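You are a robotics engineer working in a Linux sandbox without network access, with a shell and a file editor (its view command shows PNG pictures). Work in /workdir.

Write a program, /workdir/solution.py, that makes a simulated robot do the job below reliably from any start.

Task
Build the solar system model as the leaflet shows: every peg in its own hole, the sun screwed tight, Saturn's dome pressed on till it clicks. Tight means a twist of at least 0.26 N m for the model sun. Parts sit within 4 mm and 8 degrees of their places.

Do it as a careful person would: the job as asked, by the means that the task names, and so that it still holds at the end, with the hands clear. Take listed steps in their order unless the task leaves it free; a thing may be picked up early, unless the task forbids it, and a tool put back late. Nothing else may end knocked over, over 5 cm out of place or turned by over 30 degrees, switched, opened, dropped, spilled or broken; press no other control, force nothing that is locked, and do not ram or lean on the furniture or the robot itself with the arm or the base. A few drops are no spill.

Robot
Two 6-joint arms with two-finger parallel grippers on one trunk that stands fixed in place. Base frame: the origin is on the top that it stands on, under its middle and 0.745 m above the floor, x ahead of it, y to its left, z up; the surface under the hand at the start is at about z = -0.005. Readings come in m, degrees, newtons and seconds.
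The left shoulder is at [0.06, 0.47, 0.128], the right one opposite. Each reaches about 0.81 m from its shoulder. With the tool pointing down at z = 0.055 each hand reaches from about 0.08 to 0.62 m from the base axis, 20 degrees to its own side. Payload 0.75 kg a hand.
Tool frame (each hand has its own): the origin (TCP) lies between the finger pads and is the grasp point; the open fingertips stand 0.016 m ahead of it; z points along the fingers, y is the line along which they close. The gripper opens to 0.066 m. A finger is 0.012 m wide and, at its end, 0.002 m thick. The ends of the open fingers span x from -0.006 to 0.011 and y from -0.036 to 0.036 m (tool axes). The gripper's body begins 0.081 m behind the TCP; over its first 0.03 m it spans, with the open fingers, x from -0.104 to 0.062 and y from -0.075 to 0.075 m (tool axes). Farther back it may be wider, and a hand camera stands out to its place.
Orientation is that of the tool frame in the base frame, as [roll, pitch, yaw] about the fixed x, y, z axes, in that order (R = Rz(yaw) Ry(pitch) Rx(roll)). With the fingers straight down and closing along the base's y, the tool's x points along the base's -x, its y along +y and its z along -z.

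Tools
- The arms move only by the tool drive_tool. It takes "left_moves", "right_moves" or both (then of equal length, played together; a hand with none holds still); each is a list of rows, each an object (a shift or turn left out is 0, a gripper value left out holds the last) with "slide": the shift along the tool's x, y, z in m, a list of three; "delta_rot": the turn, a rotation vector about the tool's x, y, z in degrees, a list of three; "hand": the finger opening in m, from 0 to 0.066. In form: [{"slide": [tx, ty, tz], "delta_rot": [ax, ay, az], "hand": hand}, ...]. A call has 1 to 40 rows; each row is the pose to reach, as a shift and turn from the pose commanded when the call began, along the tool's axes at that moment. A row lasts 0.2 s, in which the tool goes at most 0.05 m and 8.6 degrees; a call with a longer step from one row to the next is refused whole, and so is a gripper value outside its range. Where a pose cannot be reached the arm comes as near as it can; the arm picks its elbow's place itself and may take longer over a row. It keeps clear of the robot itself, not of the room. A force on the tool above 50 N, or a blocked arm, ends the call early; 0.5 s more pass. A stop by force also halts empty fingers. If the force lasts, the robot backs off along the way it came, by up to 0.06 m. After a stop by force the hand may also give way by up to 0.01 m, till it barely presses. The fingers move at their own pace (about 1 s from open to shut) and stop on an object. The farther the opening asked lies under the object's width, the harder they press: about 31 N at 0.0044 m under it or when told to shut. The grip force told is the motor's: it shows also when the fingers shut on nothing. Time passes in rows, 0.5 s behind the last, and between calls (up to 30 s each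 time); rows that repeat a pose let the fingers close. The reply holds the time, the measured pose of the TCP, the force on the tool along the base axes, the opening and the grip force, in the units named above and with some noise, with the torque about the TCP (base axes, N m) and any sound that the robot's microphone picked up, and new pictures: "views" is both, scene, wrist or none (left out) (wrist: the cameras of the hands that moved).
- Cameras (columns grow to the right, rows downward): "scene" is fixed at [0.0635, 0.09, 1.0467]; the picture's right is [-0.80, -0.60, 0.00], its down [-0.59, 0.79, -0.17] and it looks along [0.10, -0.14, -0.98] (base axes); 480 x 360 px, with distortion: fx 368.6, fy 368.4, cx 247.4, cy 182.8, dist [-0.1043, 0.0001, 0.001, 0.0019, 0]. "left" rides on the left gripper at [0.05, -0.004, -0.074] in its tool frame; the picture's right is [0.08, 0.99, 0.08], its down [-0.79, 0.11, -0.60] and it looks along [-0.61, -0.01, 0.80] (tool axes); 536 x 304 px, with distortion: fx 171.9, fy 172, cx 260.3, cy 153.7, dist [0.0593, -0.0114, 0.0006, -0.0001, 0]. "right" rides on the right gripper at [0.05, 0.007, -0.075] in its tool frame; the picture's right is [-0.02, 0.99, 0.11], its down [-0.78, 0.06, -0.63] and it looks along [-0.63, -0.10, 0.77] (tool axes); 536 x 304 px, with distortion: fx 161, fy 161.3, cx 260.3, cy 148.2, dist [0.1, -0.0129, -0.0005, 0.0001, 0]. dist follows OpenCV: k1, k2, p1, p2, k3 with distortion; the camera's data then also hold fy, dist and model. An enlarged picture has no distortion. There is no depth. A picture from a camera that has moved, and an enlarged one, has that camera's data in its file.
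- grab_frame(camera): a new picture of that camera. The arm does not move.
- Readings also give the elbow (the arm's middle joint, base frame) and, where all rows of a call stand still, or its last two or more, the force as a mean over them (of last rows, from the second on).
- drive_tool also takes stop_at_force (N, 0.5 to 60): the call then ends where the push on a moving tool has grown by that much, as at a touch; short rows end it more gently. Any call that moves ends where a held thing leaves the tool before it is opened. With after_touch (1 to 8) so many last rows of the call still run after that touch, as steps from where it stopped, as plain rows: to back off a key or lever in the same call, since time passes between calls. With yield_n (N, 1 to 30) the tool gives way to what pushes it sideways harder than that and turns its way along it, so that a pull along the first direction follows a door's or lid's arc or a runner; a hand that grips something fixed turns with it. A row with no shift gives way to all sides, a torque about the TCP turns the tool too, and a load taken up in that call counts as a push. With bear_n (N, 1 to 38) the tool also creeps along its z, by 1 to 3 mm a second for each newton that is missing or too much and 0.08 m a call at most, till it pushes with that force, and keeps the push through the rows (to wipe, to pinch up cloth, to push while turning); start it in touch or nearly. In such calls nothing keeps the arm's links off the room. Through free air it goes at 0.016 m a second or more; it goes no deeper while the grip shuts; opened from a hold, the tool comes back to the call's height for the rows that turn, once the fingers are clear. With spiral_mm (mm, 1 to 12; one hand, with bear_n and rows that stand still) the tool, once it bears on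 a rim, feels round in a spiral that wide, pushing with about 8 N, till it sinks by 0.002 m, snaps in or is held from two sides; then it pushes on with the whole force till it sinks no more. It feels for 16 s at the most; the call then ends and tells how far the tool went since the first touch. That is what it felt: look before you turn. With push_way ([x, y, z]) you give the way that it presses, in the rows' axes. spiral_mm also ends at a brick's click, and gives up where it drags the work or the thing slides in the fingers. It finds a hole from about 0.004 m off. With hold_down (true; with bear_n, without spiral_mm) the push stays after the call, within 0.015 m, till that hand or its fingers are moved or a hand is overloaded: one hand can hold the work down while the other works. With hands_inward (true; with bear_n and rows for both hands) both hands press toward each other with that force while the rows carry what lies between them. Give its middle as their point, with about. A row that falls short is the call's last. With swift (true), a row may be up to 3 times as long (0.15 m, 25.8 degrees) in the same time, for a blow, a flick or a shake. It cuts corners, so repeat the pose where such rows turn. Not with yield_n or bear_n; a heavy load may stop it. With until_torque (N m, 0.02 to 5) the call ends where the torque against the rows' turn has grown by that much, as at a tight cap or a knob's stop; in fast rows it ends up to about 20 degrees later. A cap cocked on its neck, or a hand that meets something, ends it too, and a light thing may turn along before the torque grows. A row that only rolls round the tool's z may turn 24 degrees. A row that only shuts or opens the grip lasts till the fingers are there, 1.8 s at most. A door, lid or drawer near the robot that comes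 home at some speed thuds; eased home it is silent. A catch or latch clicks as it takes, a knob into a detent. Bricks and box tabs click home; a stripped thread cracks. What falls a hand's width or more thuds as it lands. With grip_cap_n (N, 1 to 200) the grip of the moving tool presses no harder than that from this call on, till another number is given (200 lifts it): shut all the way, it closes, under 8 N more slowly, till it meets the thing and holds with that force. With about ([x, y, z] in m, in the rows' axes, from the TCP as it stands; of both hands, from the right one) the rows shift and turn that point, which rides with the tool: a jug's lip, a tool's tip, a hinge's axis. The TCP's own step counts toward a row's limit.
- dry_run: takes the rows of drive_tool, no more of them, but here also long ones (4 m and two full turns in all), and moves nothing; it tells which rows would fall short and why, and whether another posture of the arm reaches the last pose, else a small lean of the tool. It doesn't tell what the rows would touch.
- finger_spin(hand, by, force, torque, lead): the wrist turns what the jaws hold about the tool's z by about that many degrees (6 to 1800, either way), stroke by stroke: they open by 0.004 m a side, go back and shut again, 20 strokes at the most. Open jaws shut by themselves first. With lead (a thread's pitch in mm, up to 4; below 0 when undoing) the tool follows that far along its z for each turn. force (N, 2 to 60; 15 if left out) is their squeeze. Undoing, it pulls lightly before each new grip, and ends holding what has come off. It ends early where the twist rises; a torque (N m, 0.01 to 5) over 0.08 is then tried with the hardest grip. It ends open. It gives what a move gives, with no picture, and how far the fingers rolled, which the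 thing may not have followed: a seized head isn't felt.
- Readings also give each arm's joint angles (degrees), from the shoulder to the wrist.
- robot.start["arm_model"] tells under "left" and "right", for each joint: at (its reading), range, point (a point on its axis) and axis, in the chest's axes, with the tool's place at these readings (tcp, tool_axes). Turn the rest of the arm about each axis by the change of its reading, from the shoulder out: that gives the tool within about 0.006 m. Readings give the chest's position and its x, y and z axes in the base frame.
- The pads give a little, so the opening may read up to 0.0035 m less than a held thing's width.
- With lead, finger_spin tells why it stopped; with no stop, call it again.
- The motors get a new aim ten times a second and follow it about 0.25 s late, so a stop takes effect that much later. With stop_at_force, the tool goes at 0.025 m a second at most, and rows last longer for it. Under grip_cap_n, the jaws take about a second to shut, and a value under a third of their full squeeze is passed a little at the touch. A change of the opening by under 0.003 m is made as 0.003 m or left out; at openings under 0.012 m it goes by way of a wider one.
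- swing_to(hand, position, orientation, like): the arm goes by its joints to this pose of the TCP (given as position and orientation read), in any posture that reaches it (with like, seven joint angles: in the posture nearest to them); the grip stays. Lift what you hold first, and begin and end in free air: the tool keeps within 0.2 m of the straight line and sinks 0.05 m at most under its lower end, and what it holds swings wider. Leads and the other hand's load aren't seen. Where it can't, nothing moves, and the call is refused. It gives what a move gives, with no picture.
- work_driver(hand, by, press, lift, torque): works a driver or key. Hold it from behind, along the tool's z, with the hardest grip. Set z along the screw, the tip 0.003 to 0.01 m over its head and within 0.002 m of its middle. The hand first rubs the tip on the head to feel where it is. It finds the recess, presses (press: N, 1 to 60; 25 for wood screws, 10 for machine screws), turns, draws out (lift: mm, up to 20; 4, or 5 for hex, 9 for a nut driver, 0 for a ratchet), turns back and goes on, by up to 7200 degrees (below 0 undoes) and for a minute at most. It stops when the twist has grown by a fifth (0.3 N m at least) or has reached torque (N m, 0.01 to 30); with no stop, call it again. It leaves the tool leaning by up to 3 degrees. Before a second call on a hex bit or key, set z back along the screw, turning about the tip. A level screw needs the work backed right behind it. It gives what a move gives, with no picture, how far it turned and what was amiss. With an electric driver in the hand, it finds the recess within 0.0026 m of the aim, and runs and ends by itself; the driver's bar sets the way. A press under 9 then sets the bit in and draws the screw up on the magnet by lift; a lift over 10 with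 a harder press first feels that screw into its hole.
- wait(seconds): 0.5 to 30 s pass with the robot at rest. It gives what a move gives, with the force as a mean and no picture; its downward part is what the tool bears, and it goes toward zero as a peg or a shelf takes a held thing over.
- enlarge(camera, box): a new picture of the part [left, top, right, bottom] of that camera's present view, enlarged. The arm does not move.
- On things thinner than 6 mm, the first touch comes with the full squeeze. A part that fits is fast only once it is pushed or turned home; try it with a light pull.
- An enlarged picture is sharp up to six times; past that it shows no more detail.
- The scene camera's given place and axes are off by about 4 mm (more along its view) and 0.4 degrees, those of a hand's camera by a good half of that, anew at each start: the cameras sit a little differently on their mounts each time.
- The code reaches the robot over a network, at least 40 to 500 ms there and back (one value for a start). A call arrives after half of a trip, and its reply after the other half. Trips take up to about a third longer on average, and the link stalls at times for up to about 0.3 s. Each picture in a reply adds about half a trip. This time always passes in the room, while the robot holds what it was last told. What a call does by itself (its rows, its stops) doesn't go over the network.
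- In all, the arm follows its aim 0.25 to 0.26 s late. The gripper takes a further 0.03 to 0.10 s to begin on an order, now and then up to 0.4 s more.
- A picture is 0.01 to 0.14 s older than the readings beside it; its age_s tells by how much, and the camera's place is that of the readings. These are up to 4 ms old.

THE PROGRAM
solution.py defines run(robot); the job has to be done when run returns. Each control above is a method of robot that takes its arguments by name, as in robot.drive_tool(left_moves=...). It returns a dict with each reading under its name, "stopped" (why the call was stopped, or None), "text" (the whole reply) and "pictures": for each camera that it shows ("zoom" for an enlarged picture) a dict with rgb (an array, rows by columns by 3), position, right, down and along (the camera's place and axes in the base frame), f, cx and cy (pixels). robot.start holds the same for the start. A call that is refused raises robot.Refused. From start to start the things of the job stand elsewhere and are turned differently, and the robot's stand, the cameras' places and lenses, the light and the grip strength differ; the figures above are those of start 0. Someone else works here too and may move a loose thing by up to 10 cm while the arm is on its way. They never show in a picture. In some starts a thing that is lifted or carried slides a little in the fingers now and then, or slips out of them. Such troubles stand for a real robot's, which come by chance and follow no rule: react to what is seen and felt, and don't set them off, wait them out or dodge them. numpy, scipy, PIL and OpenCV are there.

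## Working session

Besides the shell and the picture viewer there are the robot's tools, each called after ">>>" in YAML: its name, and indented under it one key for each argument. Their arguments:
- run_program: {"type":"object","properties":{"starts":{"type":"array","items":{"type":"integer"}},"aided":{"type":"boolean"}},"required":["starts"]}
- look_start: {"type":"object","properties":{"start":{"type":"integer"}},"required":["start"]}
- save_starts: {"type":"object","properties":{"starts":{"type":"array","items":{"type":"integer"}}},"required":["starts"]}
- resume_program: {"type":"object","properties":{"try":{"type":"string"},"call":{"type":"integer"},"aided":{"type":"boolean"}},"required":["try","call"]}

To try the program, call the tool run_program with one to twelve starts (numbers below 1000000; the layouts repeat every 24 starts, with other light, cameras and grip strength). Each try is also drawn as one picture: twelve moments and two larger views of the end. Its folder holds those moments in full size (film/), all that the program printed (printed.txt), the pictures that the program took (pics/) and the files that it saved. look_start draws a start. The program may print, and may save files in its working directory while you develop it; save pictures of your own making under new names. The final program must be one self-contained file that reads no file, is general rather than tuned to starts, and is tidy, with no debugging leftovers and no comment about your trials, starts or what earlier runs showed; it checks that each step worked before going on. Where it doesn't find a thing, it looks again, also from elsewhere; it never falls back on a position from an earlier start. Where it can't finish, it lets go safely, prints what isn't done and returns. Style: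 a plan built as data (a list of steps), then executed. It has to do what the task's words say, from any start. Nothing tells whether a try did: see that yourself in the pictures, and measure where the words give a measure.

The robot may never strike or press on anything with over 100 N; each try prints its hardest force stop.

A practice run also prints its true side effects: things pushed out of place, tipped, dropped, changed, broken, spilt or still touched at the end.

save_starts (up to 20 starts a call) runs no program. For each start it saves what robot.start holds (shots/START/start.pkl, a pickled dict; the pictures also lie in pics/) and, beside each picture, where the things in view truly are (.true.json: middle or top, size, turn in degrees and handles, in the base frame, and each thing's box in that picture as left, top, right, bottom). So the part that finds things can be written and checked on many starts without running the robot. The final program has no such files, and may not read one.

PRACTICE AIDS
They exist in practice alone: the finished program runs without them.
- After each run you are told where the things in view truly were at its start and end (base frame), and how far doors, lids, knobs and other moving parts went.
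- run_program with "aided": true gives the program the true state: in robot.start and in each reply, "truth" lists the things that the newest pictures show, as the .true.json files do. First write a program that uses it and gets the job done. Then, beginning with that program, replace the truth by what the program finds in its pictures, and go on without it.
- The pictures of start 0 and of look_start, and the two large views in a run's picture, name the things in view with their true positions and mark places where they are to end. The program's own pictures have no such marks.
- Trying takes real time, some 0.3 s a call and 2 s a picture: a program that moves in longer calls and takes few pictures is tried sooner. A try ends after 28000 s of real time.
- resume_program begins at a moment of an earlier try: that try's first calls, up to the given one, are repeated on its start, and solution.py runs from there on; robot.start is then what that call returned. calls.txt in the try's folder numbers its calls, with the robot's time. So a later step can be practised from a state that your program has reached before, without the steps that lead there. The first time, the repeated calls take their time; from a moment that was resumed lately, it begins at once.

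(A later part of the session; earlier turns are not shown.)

```bash
cd /workdir && cat src/50_job.py
```

```text
# ------------------------------------------------------------------ the job

# Poses of the left hand (the right one mirrors them): x, y, z, heading and tilt in degrees.
REST = (.28, .45, .22, 0, 0)
SURVEY = [(.29, .05, .20, -20, 0), (.19, .02, .15, 10, 20), (.21, .05, .18, -160, 5),
          (.14, .20, .18, -70, 15), (.12, .30, .20, 10, 0), (.24, .42, .20, -120, 0),
          (.27, .42, .19, 0, 5), (.42, .42, .19, -70, 0), (.33, .24, .18, 0, 10),
          (.37, .20, .17, -110, 15)]
CARRIER = {'ring': 'bowl', 'dome': 'ring'}
GAPS = [.024, .018, .013, .008, .003]
# Twists in N m as read, which includes up to 0.15 of the wrist's own friction.
TIGHT, THREAD_END = .42, .6


class Trouble(Exception):
    """Something did not work out; the step may be tried again."""


class Builder:
    """Knows where things are, and has a method for each kind of step in PLAN."""

    def __init__(self, robot):
        self.arms = [Arm(robot, side) for side in ('left', 'right')]
        self.arm = self.disc = self.board = self.calibration = None
        self.parts, self.mirages, self.done = {}, [], []

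    @property
    def fitted(self):
        return [name for action, name in self.done if action == 'fit']

    # -- getting about

    def terrain(self, without=None):
        return Terrain(self.board, self.disc, [p for p in self.parts.values() if p.name != without])

    def swing(self, arm, x, y, z, heading, tilt):
        goal = np.array([x, arm.sign * y, z]), tool_axes(arm.sign * heading * DEG, tilt * DEG)
        arm.follow(arm.arc([arm.pose(), goal]))

    def use(self, arm):
        """Make room for this arm (or for none) by sending the one at work to its rest."""
        if self.arm not in (None, arm):
            self.travel(np.multiply(REST[:3], [1, self.arm.sign, 1]), tool_axes(0.))
        self.arm = arm

    def travel(self, p, R, opening=None):
        """Rise, cross as low as is safe, and come down to the pose."""
        arm = self.arm
        terrain, (p0, R0) = self.terrain(), arm.pose()
        points = np.r_[hand_points(arm.opening), arm.load.bounds() if arm.load else [TCP]]
        routes = []
        for bend in (0, -.04, .04, -.08, .08):
            path, axes = arm.arc([(p0, R0), (p, R)])
            bow = np.sin(np.linspace(0, np.pi, len(path)))[:, None]
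            path += bend * bow * unit(flat(path - arm.shoulder))
            level = (path[:, 2] + terrain.depths(path, axes, points)[-1]).max() + .018
            path[:, 2] = np.linspace(max(level, p0[2]), max(level, p[2]), len(path))
            routes.append((level + abs(bend) / 2 - 2 * min(0, arm.leeway(path, axes).min()), path, axes))
        cost, path, axes = min(routes, key=lambda route: route[0])
        dbg('  travel', mm(p), 'level', mm(path[[0, -1], 2]), 'cost', round(cost, 3), 'leeway', round(arm.leeway(path, axes).min() / DEG))
        if cost > .6:
            raise Trouble('there is no free way for the hand')
        stopped = path[0, 2] > p0[2] + .003 and arm.slide(path[0], pace=.025)
        arm.reset_aim()
        stopped = stopped or arm.follow((path, axes), opening=opening)
        if stopped or path[-1, 2] > p[2] + .003 and arm.slide(p, R, pace=.02):
            raise Trouble('the arm was stopped on its way')

    # -- looking

    def calibrate(self, arm):
        if self.disc is None:
            ahead = np.array([.31, 0, .02])
            self.disc = Disc.find(arm.look(ahead + circle(8) * [.15, .24, 0]), ahead)
            if self.disc is None:
                return
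            self.calibration = Calibration(self.arms, self.disc)
        view = arm.look(self.disc.world(.115 * circle(12)))
        covariance = self.disc.track(view) if self.disc.snap(view) else None
        if covariance is None and len(self.calibration.sights[arm]) > 2:
            view.place()
            covariance = self.disc.track(view)
        if covariance is not None:
            self.calibration.add(view, covariance)

    def survey(self, _=None):
        """Take pictures all over the table and find the parts; the first time, calibrate too."""
        self.use(None)
        views = []
        for arm in self.arms:
            self.swing(arm, *REST)
            arm.reset_aim()
        for arm in self.arms:
            arm.grip(OPEN)
            for pose in SURVEY:
                self.swing(arm, *pose)
                views += arm.scan()
                if self.board is None:
                    self.calibrate(arm)
            self.swing(arm, *REST)
        if self.disc is None or min(map(len, self.calibration.sights.values())) < 4:
            self.disc = None
            raise Trouble('the orbit disc was not seen well enough')
        self.board = self.board or Disc(self.disc.origin, self.disc.yaw, self.disc.scale)
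        dbg('disc', self.disc.origin, self.disc.yaw / DEG, self.disc.scale, [len(s) for s in self.calibration.sights.values()])
        for view in views:
            view.place()
        self.note_parts([name for name in SHAPES if name not in self.fitted], views)

    def note_parts(self, names, views, hints=(), least=0.):
        """Find these parts where nothing else is known to be."""
        room = Terrain(self.board, self.disc, [])
        stacked = [name for name in self.fitted if name in SATURN]
        taken = self.mirages + [part for part in self.parts.values() if part.name not in names + stacked]

        def possible(centre):
            return (centre[2] > room.maps[0][room.cells(centre)] - .015
                    and all(norm(centre - part.centre) > part.radius for part in taken))

        found = find_parts(names, views, self.disc, possible, hints) if views else {}
        dbg('found', *[f'{n}{mm(p.centre).round().astype(int).tolist()} t{p.tilt / DEG:.0f} m{p.match:.2f}' for n, p in found.items()])
        self.parts.update({name: part for name, part in found.items() if part.match > least})

    def go_round(self, centre, distance):
        """Take the camera to several sides of a place, pausing at each."""
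        terrain, point = self.terrain(), distance * UP
        axes = (SPINS[:, None] @ tool_axes(0., np.arange(0, 41, 10) * DEG)).reshape(4, -1, 3, 3)[:, :15]
        costs = {arm: terrain.rate(arm, centre, axes, point, OPEN, 0) for arm in self.arms}
        self.use(min(self.arms, key=lambda arm: np.minimum(costs[arm].min(1), 8).sum()))
        sides = [R[cost.argmin()] for R, cost in zip(axes, costs[self.arm]) if cost.min() < 8]
        for R in sorted(sides, key=lambda R: self.arm.joints(centre - R @ point, R)[5]):
            self.travel(centre - R @ point, R, OPEN)
            yield self.arm

    def locate(self, name):
        """The part's pose; a lost one is sought near its last place, then everywhere."""
        if name in self.parts and self.parts[name].match == 0:
            last = self.parts[name].centre
            views = [view for arm in self.go_round(flat(last) + self.disc.origin * UP, .13) for view in arm.scan()]
            del self.parts[name]
            self.note_parts([name], views, [last], .55)
        if name not in self.parts:
            self.survey()
        if name not in self.parts:
            self.mirages.clear()
            raise Trouble(f'the {name} is nowhere to be seen')
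        part = self.parts[name]
        if part.tilt > 10 * DEG or part.match < .55:
            ball = part.centre + (max(part.length, part.radius) + .006) * np.r_[np.eye(3), -np.eye(3), circle(8)]
            views = [arm.look(ball) for arm in self.go_round(part.centre, .06 + part.radius)]
            seen = part.at(part.centre).recognise(views) if len(views) > 1 else part
            dbg('inspected', name, mm(seen.centre), seen.axis, round(seen.tilt / DEG), round(seen.match, 2), len(views))
            if seen.match < .45:
                self.mirages.append(part)
                self.lose(part, 'did not show from nearby')
            self.parts[name] = seen
        return self.parts[name]

    def lose(self, part, how):
        self.parts[part.name] = part.at(part.centre, part.axis)
        self.done = [step for step in self.done if step[1] != part.name]
        raise Trouble(f'the {part.name} {how}')

    def see(self, part, slack=.02):
        """A fresh fit of the part, from where the hand is."""
        seen = part.refit(self.arm.look(part.bounds(.01)), slack)
        dbg('  see', part.name, mm(seen.centre - part.centre), 'foot', mm(seen.foot - part.foot), 'tilt', round(seen.tilt / DEG, 1), 'match', round(seen.match, 2))
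        if seen.match < .45 or norm(seen.centre - part.centre) > .007:
            self.lose(part, 'is not where it was')
        self.parts[part.name] = seen
        return seen

    def see_disc(self, near):
        """Place the disc anew, most exactly near that point, and with it all that it carries."""
        view = self.arm.look(self.disc.world(.115 * circle(12)))
        if self.disc.track(view) is None:
            view = self.arm.look()
            if not self.disc.snap(view) or self.disc.track(view) is None:
                dbg('  NO TRACK')
                return
        C, M = self.arm.camera(view.joints)
        D = M @ view.M.T
        R = turn(2, rotvec(D)[2])
        shift = C + D @ (near - view.C) - R @ near
        dbg('  disc', mm(shift + R @ near - near), (rotvec(D) / DEG).round(2))
        self.disc = Disc(shift + R @ self.disc.origin, self.disc.yaw + rotvec(D)[2], self.disc.scale)
        for name in self.fitted:
            self.parts[name] = self.parts[name].moved(shift, R)

    def check_hold(self):
        arm = self.arm
        if not arm.holds(arm.load):
            part, arm.load = arm.held(), None
            self.lose(part.at(flat(part.centre) + self.disc.origin * UP), 'slipped out of the fingers')

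    def see_load(self):
        """Measure how the part sits in the fingers."""
        self.check_hold()
        arm = self.arm
        part, (p, R) = arm.held(), arm.pose()
        seen = part.refit(arm.look(part.bounds(.012)), .02)
        dbg('  load', mm(R.T @ (seen.centre - p)), 'moved', mm(R.T @ (seen.centre - part.centre)), 'foot', mm(R.T @ (seen.foot - part.foot)), 'match', round(seen.match, 2), arm.reading('grip_width'))
        if seen.match > .45:
            arm.load = seen.moved(-R.T @ p, R.T)

    # -- places

    def seat(self, part, hole):
        """The part as it is let go at that place, and how far it has sunk in or on by then."""
        axis, scale = UP, self.disc.scale
        if hole in HOLES:
            foot, sunk = self.disc.world(HOLES[hole] - HOLE_DEPTH * UP), scale * HOLE_DEPTH
        elif hole == 'sun':
            foot, sunk = self.disc.world(THREAD_START * UP), scale * (STUD_HEIGHT - THREAD_START)
        elif hole == 'ring':
            foot, axis, sunk = self.parts['bowl'].centre, self.parts['bowl'].axis, scale * PIN_HEIGHT
        else:
            ring = self.parts['ring']
            foot, axis = ring.centre + (ring.top + SNAP_TRAVEL) * ring.axis, ring.axis
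            sunk = scale * PIN_HEIGHT - 2 * ring.top - SNAP_TRAVEL
        return part.at(foot + part.length * axis, axis, self.disc.origin[2] + .001), sunk

    def sits(self, part, hole):
        """Whether the part is at that place, given the play of a peg in its hole."""
        off = part.centre - self.seat(part, hole)[0].centre
        return -.003 - THREAD_START < off[2] < .003 and norm(flat(off)) < .0055

    def resting_places(self, part, tilts):
        """Poses of the part, so far off the upright, on a free and level spot for each arm."""
        spots = block(np.arange(.08, .42, .02), np.arange(-.34, .35, .02), [0.])
        terrain = self.terrain(part.name)
        ground = terrain.maps[-1][terrain.cells(spots[:, None] + np.r_[.04 * circle(12), [TCP]])]
        for arm in self.arms:
            best = np.argmin(30 * np.ptp(ground, axis=1) + norm(spots - [.15, .15 * arm.sign, 0], axis=1))
            for tilt, heading in itertools.product(tilts, circle(8)):
                height = max(part.length * np.cos(tilt) + part.rods[0, 0] * np.sin(tilt), part.radius * np.sin(tilt))
                axis = np.cos(tilt) * UP + np.sin(tilt) * heading
                yield part.at(spots[best] + (ground[best].max() + height) * UP, axis)

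    def choose_move(self, part):
        """A grasp, and where it takes the part: to its own place, or where the grasp can be changed."""
        terrain, goal = self.terrain(part.name), self.seat(part, part.name)[0]
        direct = best_grasp(terrain, self.arms, part, goal)
        moves, stops = [(direct.cost, direct, goal, part.name)], []
        if direct.cost > 8 and part.name in HOLES:
            stops += [(self.seat(part, hole)[0], hole, 3) for hole in HOLES if hole not in self.fitted + [part.name]]
        if direct.cost > 16 and part.tilt > 30 * DEG:
            stops += [(stop, None, 8) for stop in self.resting_places(part, [part.lying_tilt])]
        for stop, hole, bother in stops:
            first = best_grasp(terrain, self.arms, part, stop)
            moves.append((first.cost + best_grasp(terrain, self.arms, stop, goal).cost + bother, first, stop, hole))
        cost, grasp, stop, hole = min(moves, key=lambda move: move[0])
        dbg('MOVE', part.name, 'to', hole, grasp.arm.side, 'cost', round(cost, 1), 'direct', round(direct.cost, 1), 'tilt', round(angle_between(grasp.axes[:, 2], -UP) / DEG), 'axis in tool', grasp.axes.T @ part.axis, mm(grasp.point))
        if cost > 50:
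            raise Trouble(f'the hands cannot get at the {part.name}')
        return grasp, stop, hole

    # -- handling

    def pick(self, part, grasp):
        _, arm, R, point = grasp
        self.use(arm)
        self.travel(part.centre - R @ (point + (part.radius + .02) * UP), R, opening_for(part))
        part = self.see(part)
        arm.approach(part.centre, R, point, R[:, 2], np.subtract(GAPS, GAPS[-1]))
        p, R = arm.pose()
        arm.grip(0)
        dbg('  shut', arm.reading('grip_width'), round(2 * part.radius, 4), arm.reading('ft_force'))
        if not arm.holds(part):
            self.let_go(part)
            self.lose(part, 'was missed by the fingers')
        load = self.parts.pop(part.name).moved(-R.T @ p, R.T)
        arm.load = load.at(load.centre * [1, 0, 1], load.axis)
        arm.slide(p + .03 * UP, R, touch=True)
        self.see_load()

    def let_go(self, part):
        arm = self.arm
        arm.grip(opening_for(part))
        arm.load, self.parts[part.name] = None, part
        p, R = arm.pose()
        arm.slide(p - (part.radius + .02) * R[:, 2], R, pace=.008, touch=True)

    def best_axes(self, terrain, goal):
        """The cost and the tool's axes of the best way to hold the load as the goal."""
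        load, down = self.arm.load, tool_axes(0.)
        R = tip_over(UP, goal.axis) @ SPINS @ tip_over(down @ load.axis, UP) @ down
        cost = terrain.rate(self.arm, goal.centre + .003 * UP, R, load.centre, opening_for(load), load.radius + .02)
        return cost.min(), R[cost.argmin()]

    def carry(self, goal, height):
        """Bring the load so high over its goal.  Gives the tool's axes."""
        cost, R = self.best_axes(self.terrain(), goal)
        dbg('  carry cost', round(cost, 1))
        if cost > 60:
            raise Trouble(f'the {goal.name} sits badly in the fingers')
        self.travel(goal.foot + height * UP - R @ self.arm.load.foot, R)
        return R

    def lay_down(self, goal):
        R = self.carry(goal, .03)
        self.see_load()
        self.arm.approach(goal.centre, R, self.arm.load.centre, -UP, GAPS + [-.001, -.004])
        self.let_go(goal)

    def empty_hand(self):
        """Lay down what is still held after some trouble, as flat as the hand can."""
        if self.arm and self.arm.load:
            self.check_hold()
            load, terrain = self.arm.load, self.terrain()
            places = self.resting_places(load, np.linspace(0, load.lying_tilt, 5) if load.name in HOLES else [0])
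            self.lay_down(min(places, key=lambda goal: self.best_axes(terrain, goal)[0] - 10 * goal.tilt))

    def insert(self, hole):
        """Set the load into its hole or onto its pin, and let go of it there."""
        arm, R = self.arm, None
        for attempt in range(8):
            goal, sunk = self.seat(arm.load, hole)
            if R is None:
                R = self.carry(goal, sunk + .032)
            if hole in CARRIER:
                arm.slide(goal.foot + (sunk + .04) * UP - .035 * unit(flat(R[:, 0])), R, arm.load.foot)
            self.see_disc(goal.foot)
            if hole in CARRIER:
                self.see(self.parts[CARRIER[hole]])
            self.see_load()
            before, goal, tip = goal, self.seat(arm.load, hole)[0], arm.load.foot
            if norm(goal.foot - before.foot) > .008 or angle_between(R @ arm.load.axis, goal.axis) > 7 * DEG:
                R = None
                continue
            R, mouth = tip_over(R @ arm.load.axis, goal.axis) @ R, goal.foot + sunk * goal.axis
            aside = [0, 0, .0012, -.0012][attempt % 4] * unit(flat(mouth - arm.camera(arm.angles)[0]))
            arm.approach(mouth + aside, R, tip, -goal.axis, GAPS + list(-np.arange(.002, sunk + .005, .004)))
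            entered = mouth[2] - min(.005, .55 * sunk)
            if arm.place_of(tip)[2] > entered and attempt >= 4:
                arm.drive([arm.aim] * 3, bear_n=5, spiral_mm=3, push_way=(R.T @ -UP).tolist())
                dbg('  spiral', mm(arm.place_of(tip) - mouth), arm.reading('ft_force'))
            elif goal.foot[2] + .002 < arm.place_of(tip)[2] < mouth[2] - .002:
                arm.press(6, tip)
                dbg('  pressed', mm(arm.place_of(tip) - mouth), arm.reading('ft_force'))
            dbg('  in', attempt, mm(arm.place_of(tip) - mouth), 'of', mm(sunk), arm.reading('ft_force'))
            self.check_hold()
            if arm.place_of(tip)[2] < entered:
                arm.press(0, tip)
                return self.let_go(goal)
            arm.slide(flat(arm.place_of(tip)) + (mouth[2] + .034) * UP, R, tip, touch=True)
            arm.reset_aim()
        raise Trouble(f'the {goal.name} does not go into its place')

    # -- the steps

    def fit(self, name):
        """Put the part in its place."""
        for _ in range(4):
            part = self.locate(name)
            if self.sits(part, name):
                return
            grasp, goal, hole = self.choose_move(part)
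            self.pick(part, grasp)
            if hole is None:
                self.lay_down(goal)
                continue
            self.insert(hole)
            self.see_disc(goal.foot)
            goal, sunk = self.seat(part, hole)
            part = self.see(goal)
            if hole not in CARRIER:
                part.axis = unit(part.centre - goal.foot - sunk / 2 * UP)
        raise Trouble(f'the {name} does not sit right')

    def screw(self, name):
        """Turn the sun down its thread in strokes, bearing on it so that the disc stays put."""
        self.use(min(self.arms, key=lambda arm: norm(arm.shoulder - self.disc.origin)))
        arm, point = self.arm, .007 * UP
        for _ in range(8):
            sun = self.parts[name]
            x, y, _ = sun.centre - arm.shoulder
            R = tool_axes(np.arctan2(y, x)) @ turn(2, -155 * DEG)
            self.travel(sun.centre + .04 * UP - R @ point, R, OPEN)
            self.see_disc(self.disc.origin)
            sun = self.see(sun.at(self.parts[name].centre, UP, self.disc.origin[2] + .001), slack=.001)
            to_go = (sun.foot - self.disc.origin)[2] / (self.disc.scale * THREAD_PITCH) * 2 * np.pi
            arm.approach(sun.centre, R, point, -UP, np.subtract(GAPS, GAPS[-1]))
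            arm.grip(0)
            arm.press(9, point)
            dbg('stroke', mm(sun.foot - self.disc.origin), 'to go', round(to_go / DEG), arm.reading('ft_force'), arm.reading('grip_width'))
            free = min(arm.aim[5] + to_go - 80 * DEG, JOINT_LIMITS[5, 1])
            if free > arm.aim[5]:
                arm.roll(free, 14 * DEG, until_torque=.2)
                dbg('  rolled', round(arm.angles[5] / DEG), arm.reading('wrist_torque'), arm.reading('ft_force'), arm.reading('grip_width'))
            twist = self.tighten(point) if arm.aim[5] < JOINT_LIMITS[5, 1] - 10 * DEG else 0
            arm.roll(arm.angles[5])
            arm.press(0, point)
            self.let_go(sun)
            self.see_disc(self.disc.origin)
            sun = self.see(self.parts[name], slack=.001)
            dbg('tight', twist, mm(sun.foot - self.disc.origin))
            if twist >= TIGHT and (sun.foot - self.disc.origin)[2] < .0015:
                return
        raise Trouble('the sun does not get tight')

    def tighten(self, point):
        """Turn on in small steps.  Gives the twist reached, or 0 if the stroke ends first."""
        arm, strain, most = self.arm, 0, 0
        arm.press(11, point)
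        while arm.aim[5] < JOINT_LIMITS[5, 1]:
            twist = arm.reading('wrist_torque')[2]
            dbg('    twist', round(arm.angles[5] / DEG, 1), twist, arm.reading('ft_force'))
            strain, most = strain + max(0, twist - .3), max(most, twist)
            if twist >= THREAD_END or strain > 2:
                return most
            if twist > .3:
                arm.press(11 + 4 * strain, point)
            arm.roll(arm.aim[5] + (1 if twist > .17 else 2.5) * DEG)
        return 0

    def click(self, name):
        """Press on the dome with the shut fingertips until it is heard to snap home."""
        if any('snap' in arm.heard for arm in self.arms):
            return
        dome, tips = self.parts[name], np.array([.003, 0, .016])
        terrain, axes = self.terrain(name), (SPINS[:, None] @ tool_axes(0., [0, .2, .4])).reshape(-1, 3, 3)
        costs = {arm: terrain.rate(arm, dome.centre + dome.top * UP, axes, tips, .03, .02) for arm in self.arms}
        self.use(min(self.arms, key=lambda arm: costs[arm].min()))
        arm, R = self.arm, axes[costs[self.arm].argmin()]
        self.travel(dome.centre + (dome.top + .03) * UP - R @ tips, R, .04)
        dome = self.see(dome)
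        top = dome.centre + dome.top * UP
        arm.grip(0)
        arm.approach(top, R, tips, -UP, GAPS + [-.001, -.004])
        for newtons in range(8, 41, 4):
            arm.press(newtons, tips)
            dbg('  press', newtons, mm(arm.place_of(tips) - top), arm.reading('ft_force'), arm.heard)
            if 'snap' in arm.heard or norm(arm.place_of(tips) - top) > .009:
                break
        arm.press(0, tips)
        arm.slide(top + .03 * UP, R, tips, touch=True)
        arm.grip(OPEN)
        if 'snap' not in arm.heard:
            raise Trouble('the dome did not click')

    def review(self, _):
        """Look at the finished model from all sides; what is out of place is fitted again."""
        views = []
        for arm in self.go_round(self.disc.origin, .14):
            views += arm.scan()
        self.see_disc(self.disc.origin)
        for name in [name for name in self.fitted if name != 'bowl']:
            part = self.parts[name]
            seen = part.at(part.centre, part.axis).fit(best_views(views, part.centre, part.radius), rods=name in SATURN)
            dbg('  review', name, mm(seen.centre - self.seat(seen, name)[0].centre), round(seen.match, 2))
            if seen.match < .35 or name != 'ring' and not self.sits(seen, name):
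                self.lose(part, 'is out of its place')
            self.parts[name] = seen


PLAN = [('survey', 'table'), ('fit', 'sun'), ('screw', 'sun'),
        ('fit', 'venus'), ('fit', 'mercury'),
        ('fit', 'mars'), ('fit', 'moon'), ('fit', 'earth'),
        ('fit', 'neptune'), ('fit', 'uranus'), ('fit', 'jupiter'),
        ('fit', 'bowl'), ('fit', 'ring'), ('fit', 'dome'), ('click', 'dome'), ('review', 'model')]


def run(robot):
    def attempt(action, *arguments):
        try:
            action(*arguments)
        except (Trouble, robot.Refused) as trouble:
            print('Trouble:', trouble)
            dbg('TROUBLE', trouble)
            return False
        return True

    builder, pending, failures = Builder(robot), PLAN, Counter()
    while pending and failures[pending[0]] < 5:
        action, name = step = pending[0]
        dbg('STEP', *step)
        if attempt(getattr(builder, action), name):
            builder.done.append(step)
        else:
            failures[step] += 1
            attempt(builder.empty_hand)
        pending = [step for step in PLAN if step not in builder.done]
    attempt(builder.use, None)
    print('Not done: ' + ', '.join(map(' '.join, pending)) if pending else 'The model is built.')
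```

```bash
cd /workdir && ls . dev exp | head -120; cat dev/mk.sh; cat dev/st.py; cat dev/d.sh; ls -d tries/* runs/* 2>/dev/null | tail -12
```

```text
.:
dev
exp
mont.py
pics
runs
shots
solution.py
src
start0
summ.py
tile.py

dev:
__pycache__
cache.py
cases.py
d.sh
det.sh
ed.py
harness.py
joints.py
mk.sh
plot.py
replay.py
resume.txt
show.py
st.py
truths.pkl
tw.py
views.py
z.py

exp:
an1.py
an2.py
an3.py
an4.py
an5.py
base.py
col.py
crop.py
det1.py
det2.py
det3.py
det4.py
e1.py
e2.py
e3.py
e4.py
e5.py
fing.py
fit1.py
fit2.py
gam.py
jup.py
kin.py
lag.py
lag2.py
lag3.py
leaf.py
map.py
map2.py
pl1.py
plot.py
sh1.py
sh2.py
sh3.py
sh4.py
stiff.py
vis.py
x1.py
x2.py
x3.py
x4.py
x5.py
x6.py
x7.py
#!/bin/sh
cd /workdir; cat src/*.py "$@" dev/harness.py > solution.py; python3 -c "import ast;ast.parse(open('solution.py').read())"
import sys,re,glob,numpy as np
np.set_printoptions(precision=2,suppress=True)
E={}
for f in sorted(glob.glob('/workdir/runs/'+sys.argv[1]+'*/dbg.txt')):
    o=[f.split('/')[-2][9:]]
    for l in open(f):
        last=l; l=l.split('] ',1)[-1].strip()
        if l.startswith('MOVE'):
            w=l.split(); o.append(w[1][:3]+('>'+w[3][:3] if w[3]!=w[1] else '')+(f'({float(w[6]):.0f})' if float(w[6])>6 else '')+':')
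        elif l.startswith('in '): o[-1]+='x'
        elif l.startswith('TROUBLE'): o.append('!')
        elif l.startswith('tight') and l.split()[1]!='0': o.append('T'+l.split()[1])
        elif l.startswith('press ') and 'snap' in l: o.append('snap'+l.split()[1])
        elif l.startswith('down'):
            n=[float(x) for x in re.findall(r'-?\d+\.?\d*',l)]; E.setdefault(n[0],[]).append(n[1:4])
    print(*o,last.split(']')[0])
if len(sys.argv)>2:
  for g in (18,13,8,3,15,10,5,0): e=np.array(E[g]); print(g,len(e),e.mean(0),e.std(0),abs(e).max(0))
#!/bin/sh
# d.sh RUN_START from to [exclude]
sed 's/ z[0-9]* [0-9]*s w[0-9]*//' /workdir/runs/$(echo $1 | sed 's/_/_start/')/dbg.txt | sed -n "/$2/,/$3/p" | grep -v "${4:-twist\|travel\|down \|carry cost\|  disc }" | sed 's/  */ /g; s/\[ /[/g; s/ \]/]/g' | cut -c1-${W:-150}
runs/014_start52
runs/015_start59
runs/016_start59
runs/017_start52
runs/017_start57
runs/017_start59
runs/018_start72
runs/018_start73
runs/018_start74
runs/018_start76
runs/018_start81
runs/018_start83
```

```bash
cd /workdir && cat dev/harness.py; cat exp/fit1.py; cat exp/fit2.py; cat dev/det.sh; cat exp/pl1.py; cat exp/leaf.py; cat dev/ed.py; ls /tmp/ds_*.pkl
```

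```text
# ---- development harness (not part of the final program)
import pickle as _pk, time as _time, traceback as _tb, os as _os, sys as _sys
np.set_printoptions(precision=4, suppress=True, linewidth=200)
class Rec:
    def __init__(s, robot):
        s.r = robot; s.start = robot.start; s.Refused = robot.Refused; s.truth = {}; s.n = 0; s.old = None; s.z = 0
        if robot.start.get('time_s', 1) > 0:
            _sys.path.insert(0, '/workdir/dev'); import replay
            run, n = open('/workdir/dev/resume.txt').read().split()
            s.old = replay.Replay('/workdir/runs/' + run); s.upto = int(n); s.start = s.old.start; s.old.Refused = s.Refused
        s.log = [('start', {}, s.strip(s.start))]; s.tr(s.start); s.t = 0; s.w0 = _time.time()
        s.out = open('dbg.txt', 'w')
    def tr(s, r):
        for t in r.get('truth') or []: s.truth[t['name'].split()[-1]] = t
    def strip(s, r):
        r = dict(r); r['pictures'] = {k: {a: b for a, b in v.items() if a != 'rgb'} for k, v in r.get('pictures', {}).items()}; return r
    def __getattr__(s, name):
        if name.startswith('__'): raise AttributeError(name)
        def f(**kw):
            try: r = getattr(s.old if s.old and s.n < s.upto else s.r, name)(**kw)
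            except s.Refused as e:
                s.n += 1; s.log.append((name, kw, {'refused': str(e)})); dbg('REFUSED', name, e); raise
            s.n += 1; s.z += name == 'enlarge'; s.log.append((name, kw, s.strip(r))); s.tr(r); s.t = r.get('time_s', s.t)
            if name != 'enlarge':
                x = [l for l in r['text'].split('\n') if l and not l.startswith(('time_s', 'left_', 'right_', 'chest', 'left joints allow', 'right joints allow'))]
                if x or r['stopped']: dbg('   >>', name, r['stopped'], '|', ' | '.join(x))
            return r
        return f
REC = None
def dbg(*a):
    if REC is None: return print(*a)
    print(f'[{REC.n} z{REC.z} {REC.t:.0f}s w{_time.time()-REC.w0:.0f}]', *a, file=REC.out, flush=True)
def mm(x): return np.round(np.asarray(x) * 1000, 1)
CASES = []
_refit = Part.refit
def _rf(part, v, slack):
    CASES.append(dict(n=REC.n, who=_sys._getframe(1).f_code.co_name, name=part.name, scale=part.scale, centre=part.centre, axis=part.axis, floor=part.floor, slack=slack,
      views=[dict(n=REC.n, f=v.f, middle=v.middle, size=v.size, C=v.C, M=v.M, opening=v.opening, tool=v.tool)]))
    return _refit(part, v, slack)
Part.refit = _rf
_main = run
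def run(robot):
    global REC
    REC = Rec(robot)
    try: _main(REC)
    except BaseException:
        dbg(_tb.format_exc()); print('CRASH', _tb.format_exc()[-400:])
    finally:
        dbg('end'); _pk.dump(REC.log, open('log.pkl', 'wb')); _pk.dump(CASES, open('cases.pkl', 'wb'))
import sys,time; sys.path.insert(0,'/workdir/dev')
from cases import *; import show,plot
m=load_src(); out=[]; t0=time.time()
for c,p,vs in load_cases(m,sys.argv[1]):
    q=p.refit(vs[0],c['slack']) if hasattr(p,'refit') else p.at(p.centre,p.axis,p.floor).fit(vs,(.004,.002,.001,.0007),slack=c['slack'])
    out.append((q.match,c,q,vs[0]))
print(len(out),time.time()-t0,np.percentile([o[0] for o in out],[2,5,10,25,50,75]))
out.sort(key=lambda o:o[0]); plot.grid([show.crop(m,v,q,size=380,reach=.0007,label=c['id']) for _,c,q,v in out[:16]],4)
for _,c,q,v in sorted(out,key=lambda o:o[1]['id']):
    d=q.foot-(c['centre']-q.length*c['axis'])
    if np.linalg.norm(d)>float(sys.argv[2] if len(sys.argv)>2 else 1): print(c['id'],c['who'],c['name'],m.mm(q.centre-c['centre']),m.mm(d),round(q.match,2),round(q.proof(v),1))
# show the cases whose logged match was lowest (or the given ids)
import sys,re; sys.path.insert(0,'/workdir/dev')
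from cases import *; import show,plot
m=load_src(); M={}
for f in glob.glob('/workdir/runs/'+sys.argv[1]+'*/dbg.txt'):
    for l in open(f):
        g=re.match(r'\[(\d+) .*\]   (?:see|load) .* match ([\d.]+)',l)
        if g: M[f.split('/')[-2].replace('_start','s')+':'+g[1]]=float(g[2])
ids=sys.argv[2:] or sorted(M,key=M.get)[:12]; ims=[]
print(len(M),np.percentile(list(M.values()),[1,2,5,10,25,50]))
for c,p,vs in load_cases(m,sys.argv[1],ids):
    q=p.refit(vs[0],c['slack']); ims.append(show.crop(m,vs[0],q,size=380,reach=.0007,label=c['id'])); print(c['id'],c['name'],M.get(c['id']),round(q.match,2),m.mm(q.centre-p.centre),m.mm(q.foot-p.foot))
plot.grid(ims,4)
cd /workdir; (python3 exp/det2.py 14 25 50 52 53 54 55 > /tmp/a.txt 2>&1 & python3 exp/det2.py 56 57 59 60 67 68 69 > /tmp/b.txt 2>&1; wait; cat /tmp/a.txt /tmp/b.txt | tail -30)
import sys,time; sys.path.insert(0,'/workdir/dev')
from cache import *
m=load_src(); r=Replay('/workdir/runs/009_start52'); arms=[m.Arm(r,'left'),m.Arm(r,'right')]
TT=pickle.load(open('/workdir/dev/truths.pkl','rb')); rng=np.random.default_rng(0)
ORDER='sun venus mercury mars moon earth neptune uranus jupiter bowl ring dome'.split()
def setup(T):
    d=T['disc']; s=T['board']['size'][0]/.66; disc=m.Disc(np.array([*d['centre'][:2],d['foot_top_z'][0]+.02*s]),d['yaw']*m.DEG,s); parts={}
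    for n in ORDER:
        if n not in T: continue
        t=T[n]; P=m.Part(n,s,None); c=np.array(t['centre']); a=m.UP
        if t['tilt']<5: c[2]=t['foot_top_z'][0]+P.length
        else: c[2]=t['foot_top_z'][1]-P.radius; c[2]=disc.world([0,0,-.02])[2]+P.radius; a=m.turn(2,rng.uniform(0,6.28))@m.turn(1,t['tilt']*m.DEG)@m.UP
        parts[n]=P.at(c,a)
    return disc,parts
def goal(disc,p):
    f={'sun':[0,0,.0073],'ring':m.HOLES['bowl']+[0,0,.0362],'dome':m.HOLES['bowl']+[0,0,.0402]}.get(p.name)
    return p.at(disc.world(m.HOLES[p.name]-.014*m.UP if f is None else f)+p.length*m.UP)
if __name__=='__main__':
  for k in map(int,sys.argv[1:]):
    disc,parts=setup(TT[1000+k]); o=[]; t0=time.time()
    for n in list(parts):
        p=parts.pop(n); ter=m.Terrain(disc,disc,parts.values()); g=goal(disc,p); G=m.best_grasp(ter,arms,p,g); parts[n]=g
        o.append(f"{n[:3]}{'*' if p.tilt>.1 else ''}:{G.arm.side[0]}{G.cost:.0f}"+(f"({m.angle_between(G.axes[:,2],-m.UP)/m.DEG:.0f},{m.angle_between(G.axes[:,2],-p.axis)/m.DEG:.0f},{G.point[2]*1000:.0f})" if G.cost>3 else ''))
    print(k,f'{time.time()-t0:.0f}s',*o)
import sys,time; sys.path.insert(0,'/workdir/dev')
from cache import *
m=load_src(); TT=pickle.load(open('/workdir/dev/truths.pkl','rb')); m.dbg=lambda *a:print(a[1],end=' ')
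for n in SETS:
    vs,d,T=load(m,n); t0=time.time(); f=m.find_leaflet(vs,d); T=TT[1000+n%24]; l=T['leaflet']
    R=m.turn(2,l['yaw']*m.DEG); print(n,f'{time.time()-t0:.0f}s',f and (m.mm((f[0]-d.origin-(np.array(l['centre'])-T['disc']['centre']))@R)[:2]+[0,96.5],round(m.rotvec(f[1]@R.T)[2]/m.DEG)))
def sub(f,a,b):
    f='/workdir/src/'+f if '/' not in f else f
    s=open(f).read(); assert s.count(a)==1,(f,a,s.count(a)); open(f,'w').write(s.replace(a,b))
def between(f,a,b,new):
    f='/workdir/src/'+f if '/' not in f else f
    s=open(f).read(); assert s.count(a)==1,(a,s.count(a)); i=s.index(a); j=s.index(b,i+1) if b else len(s); open(f,'w').write(s[:i]+new+s[j:])
/tmp/ds_14.pkl
/tmp/ds_25.pkl
/tmp/ds_50.pkl
/tmp/ds_52.pkl
/tmp/ds_53.pkl
/tmp/ds_54.pkl
/tmp/ds_55.pkl
/tmp/ds_56.pkl
/tmp/ds_57.pkl
/tmp/ds_59.pkl
/tmp/ds_60.pkl
/tmp/ds_67.pkl
/tmp/ds_68.pkl
/tmp/ds_69.pkl
```

```bash
cd /workdir && python3 dev/st.py 018; dev/d.sh 018_74 "STEP fit dome" "STEP review" "twist\|travel\|carry cost\|  disc \|down " | tail -50
```

```text
72 sun:x T0.62 ven:x mer(35): ! mer:x mar:x moo:x ear:xx nep:x ura:x jup:x bow:x rin:x dom:xxxxxxxx ! dom(7):x snap16 [1177 z523 1452s w1905
73 sun(7):x ! T0.66 ! ! ! ven(113): ! ven(113): ! [789 z546 872s w1042
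74 sun:x T1.03 ven:x mer:x mar(7):x moo:x ear:xxxx nep:x ura:xx jup: ! jup: ! jup:x bow:xxxx rin:x dom:xxxxxxxx ! dom(18):x [1369 z677 1762s w2215
76 sun:x T1.02 ven:x mer:x mar:x moo:x ear:x nep:xx ura:xx jup:xxxx bow:xxxxx rin:xx dom:xxxxxxxx ! dom(6):x snap20 ! ! ! ! ! [1722 z937 2030s w2519
81 sun:x T0.9 ven:x mer:x mar:x moo(7):xx ear:x nep:x ura:x jup:x bow:x rin:x dom:xxxxxxxx ! dom:x snap8 ! ! ! ! ! [1615 z922 2101s w2404
83 sun:x T0.6 ven:xx mer:x mar:x moo:x ear:x nep:xx ura:x jup:xxx bow:x rin:x dom:xxxxxxxx ! dom:xx ! snap20 [999 z337 1288s w1841
[1164] see dome [0.7 -0. -0.2] foot [0.7 -0. -0.2] tilt 0.2 match 0.88
[1170] shut 0.0319 0.0336 [2.8, 1.9, 6.4]
[1172] load [1.6 -0.2 7.7] moved [-0.7 -0.2 -1.] foot [-0.7 -0.2 -1.] match 0.8 0.0319
[1178] see ring [-0.5 -0.3 -0.1] foot [-0.5 -0.3 -0.1] tilt 0.4 match 0.94
[1179] load [1.9 0.3 7.2] moved [0.2 0.5 -0.5] foot [0.2 0.5 -0.5] match 0.76 0.0319
[1185] in 0 [0.7 0.9 -0.] of 5.1 [4.9, 8.6, 5.4]
[1189] see ring [0.7 1.2 0.1] foot [0.7 1.1 0.1] tilt 2.0 match 0.95
[1190] load [1.6 -0. 7.4] moved [-0.2 -0.3 0.2] foot [-0.2 -0.3 0.2] match 0.77 0.0319
[1196] in 1 [0.2 0.2 -0.2] of 5.1 [5.6, 9.0, 6.4]
[1200] see ring [0.3 0.4 -0.1] foot [0.3 0.4 -0.1] tilt 2.4 match 0.94
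[1201] load [2.1 -0.1 7.5] moved [0.4 -0. 0.1] foot [0.4 -0. 0.1] match 0.77 0.0319
[1207] in 2 [1.5 2. 0.7] of 5.1 [5.2, 7.5, 6.6]
[1211] see ring [-0.8 -2.1 0.] foot [-0.8 -2. 0.] tilt 0.7 match 0.94
[1212] load [1.7 -0.3 7.3] moved [-0.3 -0.2 -0.3] foot [-0.3 -0.2 -0.3] match 0.78 0.0319
[1218] in 3 [-0.4 0. -0.1] of 5.1 [1.8, 5.6, 6.0]
[1222] see ring [0.5 0.2 0.] foot [0.5 0.2 0.] tilt 0.6 match 0.94
[1223] load [1.9 -0.1 7.2] moved [0.1 0.2 -0.1] foot [0.1 0.2 -0.1] match 0.74 0.0319
[1231] >> drive_tool None | the right tool went since the first touch: [0.0024, 0.0039, 0.0001]
[1231] spiral [3.1 5.7 0.2] [3.3, 4.3, 10.0]
[1231] in 4 [3.1 5.7 0.2] of 5.1 [3.3, 4.3, 10.0]
[1236] see ring [-0.6 -0.6 -0.1] foot [-0.6 -0.6 -0.1] tilt 0.4 match 0.95
[1237] load [1.8 0.3 7.3] moved [-0.1 0.3 0.1] foot [-0.1 0.3 0.] match 0.8 0.0319
[1245] >> drive_tool None | the right tool went since the first touch: [0.001, 0.0016, 0.0]
[1245] spiral [1.7 2.9 -0.] [4.0, 6.1, 9.5]
[1245] in 5 [1.7 2.9 -0.] of 5.1 [4.0, 6.1, 9.5]
[1250] see ring [-0.9 -1. 0.1] foot [-0.9 -1. 0.1] tilt 1.7 match 0.95
[1251] load [2.2 -0.1 7.5] moved [0.4 -0.4 0.3] foot [0.4 -0.4 0.3] match 0.78 0.0319
[1259] >> drive_tool None | the right tool went since the first touch: [0.0013, 0.0004, -0.0005]
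[1259] spiral [3.6 3.9 1.] [3.2, 5.8, 11.0]
[1259] in 6 [3.6 3.9 1.] of 5.1 [3.2, 5.8, 11.0]
[1264] see ring [1.1 1.4 0.1] foot [1.1 1.4 0.1] tilt 0.0 match 0.94
[1265] load [1.5 0.3 7.4] moved [-0.7 0.4 -0.2] foot [-0.5 0.3 -0.2] match 0.75 0.0316
[1273] >> drive_tool None | the right tool went since the first touch: [0.0001, 0.0003, 0.0]
[1273] spiral [2. 1.1 0.5] [-3.5, -6.2, 6.3]
[1273] in 7 [2. 1.1 0.5] of 5.1 [-3.5, -6.2, 6.3]
[1275] TROUBLE the dome does not go into its place
[1279] load [2.3 0. 8.] moved [0.8 -0.3 0.6] foot [0.8 -0.3 0.6] match 0.79 0.0315
[1287] STEP fit dome
[1319] found dome[120, -161, 1] t0 m0.97
[1319] MOVE dome to dome right cost 18.1 direct 18.1 tilt 8 axis in tool [0.1392 0. -0.9903] [-1. 0. 12.]
[1321] see dome [-1. -0.3 1.4] foot [-1. -0.3 1.4] tilt 0.1 match 0.96
[1327] shut 0.0328 0.0336 [1.6, -0.4, 7.1]
[1329] load [-1.1 0.4 12.3] moved [0.1 0.4 -0.1] foot [0.1 0.4 -0.1] match 0.88 0.0328
[1335] see ring [1.8 1.2 0.] foot [1.8 1.2 0.] tilt 1.3 match 0.95
[1336] load [-1. 0.2 13.2] moved [0.1 -0.2 0.9] foot [0.1 -0.2 0.9] match 0.87 0.0328
[1344] >> drive_tool None | heard: snap
[1344] in 0 [0.7 0.2 -6.] of 5.1 [3.9, 6.2, 6.4]
[1349] see dome [0.4 -0.1 -0.2] foot [0.3 -0.1 -0.2] tilt 2.6 match 0.91
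[1349] STEP click dome
[1349] STEP review model
```

```bash
cd /workdir && cp solution.py dev/sol018.py; cp -r src dev/src018; cat dev/replay.py dev/cache.py dev/cases.py dev/show.py dev/plot.py; cat exp/det2.py; ls runs/018_start76 | head -20; df -h /workdir | tail -1
```

```text
import pickle,glob,cv2,numpy as np,sys,types
np.set_printoptions(precision=4,suppress=True,linewidth=200)
def load_src(extra=()):
    m=types.ModuleType('sol'); sys.modules['sol']=m; m.dbg=print; m.mm=lambda x:np.round(np.asarray(x)*1000,1)
    for f in sorted(glob.glob('/workdir/src/*.py'))+list(extra): exec(compile(open(f).read(),f,'exec'),m.__dict__)
    return m
class End(BaseException): pass
def zooms(run): return sorted(glob.glob(run+'/pics/*zoom.png'),key=lambda f:int(f.split('/')[-1].split('_')[0]))
def load_log(run):
    log=pickle.load(open(run+'/log.pkl','rb'))
    new=[l[2]['pictures']['zoom'] for l in log if l[0]=='enlarge' and 'refused' not in l[2] and 'file' not in l[2]['pictures']['zoom']]
    for p,f in zip(new[::-1],zooms(run)[::-1]): p['file']=f
    for c,p in log[0][2]['pictures'].items(): p.setdefault('file',f'{run}/pics/000_{c}.png')
    return log
def rgb(p): return cv2.imread(p['file'])[:,:,::-1].copy()
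class Replay:
    class Refused(Exception): pass
    def __init__(s,run,stop=10**9):
        s.log=load_log(run); s.i=0; s.stop=stop; s.truth={}
        s.start=s.log[0][2]; s.tr(s.start)
        for c,p in s.start['pictures'].items(): p['rgb']=rgb(p)
    def tr(s,r):
        for t in r.get('truth') or []: s.truth[t['name'].split()[-1]]=t
    def __getattr__(s,name):
        if name.startswith('__'): raise AttributeError(name)
        def f(**kw):
            s.i+=1
            if s.i>=len(s.log) or s.i>s.stop or s.log[s.i][0]!=name: raise End(s.i,name)
            r=s.log[s.i][2]
            if 'refused' in r: raise s.Refused(r['refused'])
            s.tr(r)
            if name=='enlarge':
                p=r['pictures']['zoom']; r=dict(r); r['pictures']={'zoom':dict(p,rgb=rgb(p))}
            return r
        return f
import sys,pickle,glob; sys.path.insert(0,'/workdir/dev')
from replay import *
def build(run):
    m=load_src(['/workdir/exp/e4.py']); m.dbg=lambda *a:None
    r=Replay(run)
    try: m.run(r)
    except End as e: print('end',e)
    for v in r.views: v.place()
    d=r.cal.disc
    out=dict(views=[dict(rgb=v.rgb,f=v.f,middle=v.middle,size=v.size,C=v.C,M=v.M,side=v.arm.side,joints=v.joints,opening=v.opening,tool=v.arm.forward(v.joints,v.arm.error)) for v in r.views],disc=(d.origin,d.yaw,d.scale),truth=r.truth)
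    pickle.dump(out,open('/tmp/ds_%s.pkl'%run.split('start')[-1],'wb'))
    t=r.truth['disc']; print(run[-8:],d.origin,round(d.yaw/m.DEG,1),round(d.scale*.24,4),t['centre'],t['yaw'],t['size'],t['foot_top_z'],[a.error[12:15].round(4) for a in r.cal.arms])
def load(m,n):
    D=pickle.load(open('/tmp/ds_%s.pkl'%n,'rb')); vs=[]
    for d in D['views']:
        v=m.View.__new__(m.View); v.__dict__.update(d); v.arm=types.SimpleNamespace(white=np.ones(3),side=d['side']); vs.append(v)
    return vs,m.Disc(*D['disc']),D['truth']
SETS=[14,25,50,52,53,54,55,56,57,59,60,67,68,69]
if __name__=='__main__':
    for run in sorted(glob.glob('/workdir/runs/00[89]_*')): build(run)
# single-view fit cases of a run -> cases/RUN.pkl (from the run's own cases.pkl, or by replay)
import sys,os; sys.path.insert(0,'/workdir/dev')
from replay import *
def rec(n,part,views,slack,who):
    return dict(n=n,who=who,name=part.name,scale=part.scale,centre=part.centre,axis=part.axis,floor=part.floor,slack=slack,
      views=[dict(n=n-len(views)+1+i,f=v.f,middle=v.middle,size=v.size,C=v.C,M=v.M,opening=v.opening,tool=v.tool) for i,v in enumerate(views)])
def build(run):
    m=types.ModuleType('old'); exec(open(run+'/solution.py').read(),m.__dict__); m.dbg=lambda *a:None; r=Replay(run); out=[]; fit=m.Part.fit
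    def f(self,views,*a,**k):
        who=sys._getframe(1).f_code.co_name
        if who in('see','see_load'): out.append(rec(r.i,self,views,k['slack'],who))
        return fit(self,views,*a,**k)
    m.Part.fit=f
    try: m._main(r)
    except BaseException as e: print(repr(e)[:80])
    pickle.dump(out,open(run+'/cases.pkl','wb')); print(run,len(out),r.i,len(r.log))
def load_cases(m,pat,ids=None,names=None):
    for run in sorted(glob.glob('/workdir/runs/'+pat+'*')):
        log=load_log(run)
        for c in pickle.load(open(run+'/cases.pkl','rb')):
            vs=[]
            if ids and run.split('/')[-1].replace('_start','s')+':%d'%c['n'] not in ids or names and c['name'] not in names: continue
            for d in c['views']:
                v=m.View.__new__(m.View); v.__dict__.update(d); v.rgb=rgb(log[d['n']][2]['pictures']['zoom']); vs.append(v)
            c['id']=run.split('/')[-1].replace('_start','s')+':%d'%c['n']
            yield c,m.Part(c['name'],c['scale'],c['centre'],c['axis'],c['floor']),vs
if __name__=='__main__':
    for a in sys.argv[1:]: build('/workdir/runs/'+a)
import numpy as np,cv2
def crop(m,v,part,size=260,reach=.001,label=''):
    c=(part.centre*2+part.foot)/3; h=max(part.radius*1.35,part.length*.75)
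    z=m.unit(c-v.C); x=m.unit(np.cross(z,m.UP+1e-3)); y=np.cross(z,x); g=np.linspace(-h,h,size)
    im=m.sample(v.rgb,v.pixel(c+g[None,:,None]*x+g[:,None,None]*y))[:,:,::-1].copy()
    def px(X):
        d=X-v.C; d=d/(d@z)[:,None]*np.linalg.norm(c-v.C); return np.round((np.c_[d@x,d@y]/h+1)/2*(size-1)).astype(int)
    X,N,zoom,e=part.edge_offsets(v,reach)
    for p,q,k in zip(px(X),px(X+N*(np.nan_to_num(e)/zoom)[:,None]),e):
        cv2.circle(im,tuple(map(int,p)),0,(255,255,255) if np.isfinite(k) else (255,0,0),-1)
        if np.isfinite(k): cv2.circle(im,tuple(map(int,q)),1,(0,255,0) if abs(k)<.6 else (0,0,255),-1)
    cv2.putText(im,f'{part.name} {part.match:.2f} {label}',(2,12),0,.42,(255,255,255)); return im
import numpy as np,cv2
COL=[(200,0,0),(0,150,0),(0,0,220),(0,150,200),(200,0,200),(0,0,0),(150,150,0),(120,120,120)]
def panel(series,title='',w=520,h=300,line=True):
    im=np.full((h,w,3),255,np.uint8)
    xs=np.concatenate([s[0] for s in series]);ys=np.concatenate([s[1] for s in series])
    x0,x1,y0,y1=np.nanmin(xs),np.nanmax(xs),np.nanmin(ys),np.nanmax(ys)
    f=lambda x,y:(int(50+(x-x0)/(x1-x0+1e-12)*(w-60)),int(h-20-(y-y0)/(y1-y0+1e-12)*(h-40)))
    for t in np.linspace(0,1,5):
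        y=y0+t*(y1-y0);x=x0+t*(x1-x0)
        cv2.line(im,f(x0,y),f(x1,y),(225,)*3);cv2.line(im,f(x,y0),f(x,y1),(225,)*3)
        cv2.putText(im,'%.3g'%y,(2,f(x0,y)[1]+4),0,.38,(0,0,0));cv2.putText(im,'%.3g'%x,(f(x,y0)[0]-20,h-5),0,.38,(0,0,0))
    for k,(x,y) in enumerate(series):
        P=[f(a,b) for a,b in zip(x,y) if np.isfinite(a+b)]
        for p in P: cv2.circle(im,p,2,COL[k%8],-1)
        if line: cv2.polylines(im,[np.array(P)],False,COL[k%8],1,cv2.LINE_AA)
    cv2.putText(im,title,(60,13),0,.45,(0,0,0)); return im
def grid(ims,cols,f='/tmp/m.png'):
    ims=list(ims)
    H=max(i.shape[0] for i in ims);W=max(i.shape[1] for i in ims)
    ims=[np.pad(i,((0,H-i.shape[0]),(0,W-i.shape[1]),(0,0))) for i in ims]
    while len(ims)%cols: ims.append(ims[0]*0)
    cv2.imwrite(f,np.vstack([np.hstack(ims[i:i+cols]) for i in range(0,len(ims),cols)]))
import sys,time; sys.path.insert(0,'/workdir/dev'); sys.path.insert(0,'/workdir/exp')
from det1 import *
for n in map(int,sys.argv[1:]):
    vs,disc,T=load(m,n); t0=time.time(); P=m.find_parts(m.SHAPES,vs,disc); o=[]
    for name in m.SHAPES:
        c=truth_centre(T,disc,name); tol=.008 if T[name]['tilt']<5 else .03
        wrong=[g for r,g in m.find_parts.found if g.name==name and np.linalg.norm(g.centre-c)>tol]; w=max(wrong,key=lambda g:g.rating) if wrong else None
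        ws=f'/{w.match*100:.0f},{w.rating*100:.0f}' if w else ''
        if name not in P: o.append(name+':MISSING'+ws); continue
        p=P[name]; bad='!!BAD' if np.linalg.norm(p.centre-c)>tol else ''; dt=p.tilt/m.DEG-T[name]['tilt']
        o.append(f"{name[:3]}{bad}:{p.match*100:.0f},{p.rating*100:.0f}#{p.rank}{ws}"+(f' TILT{dt:.0f}' if abs(dt)>2 else ''))
    print(n,f'{time.time()-t0:.0f}s',' '.join(o))
calls.txt
cases.pkl
dbg.txt
film
film.png
log.pkl
pics
printed.txt
solution.py
/dev/vda        252G  4.4G   77G   6% /
```

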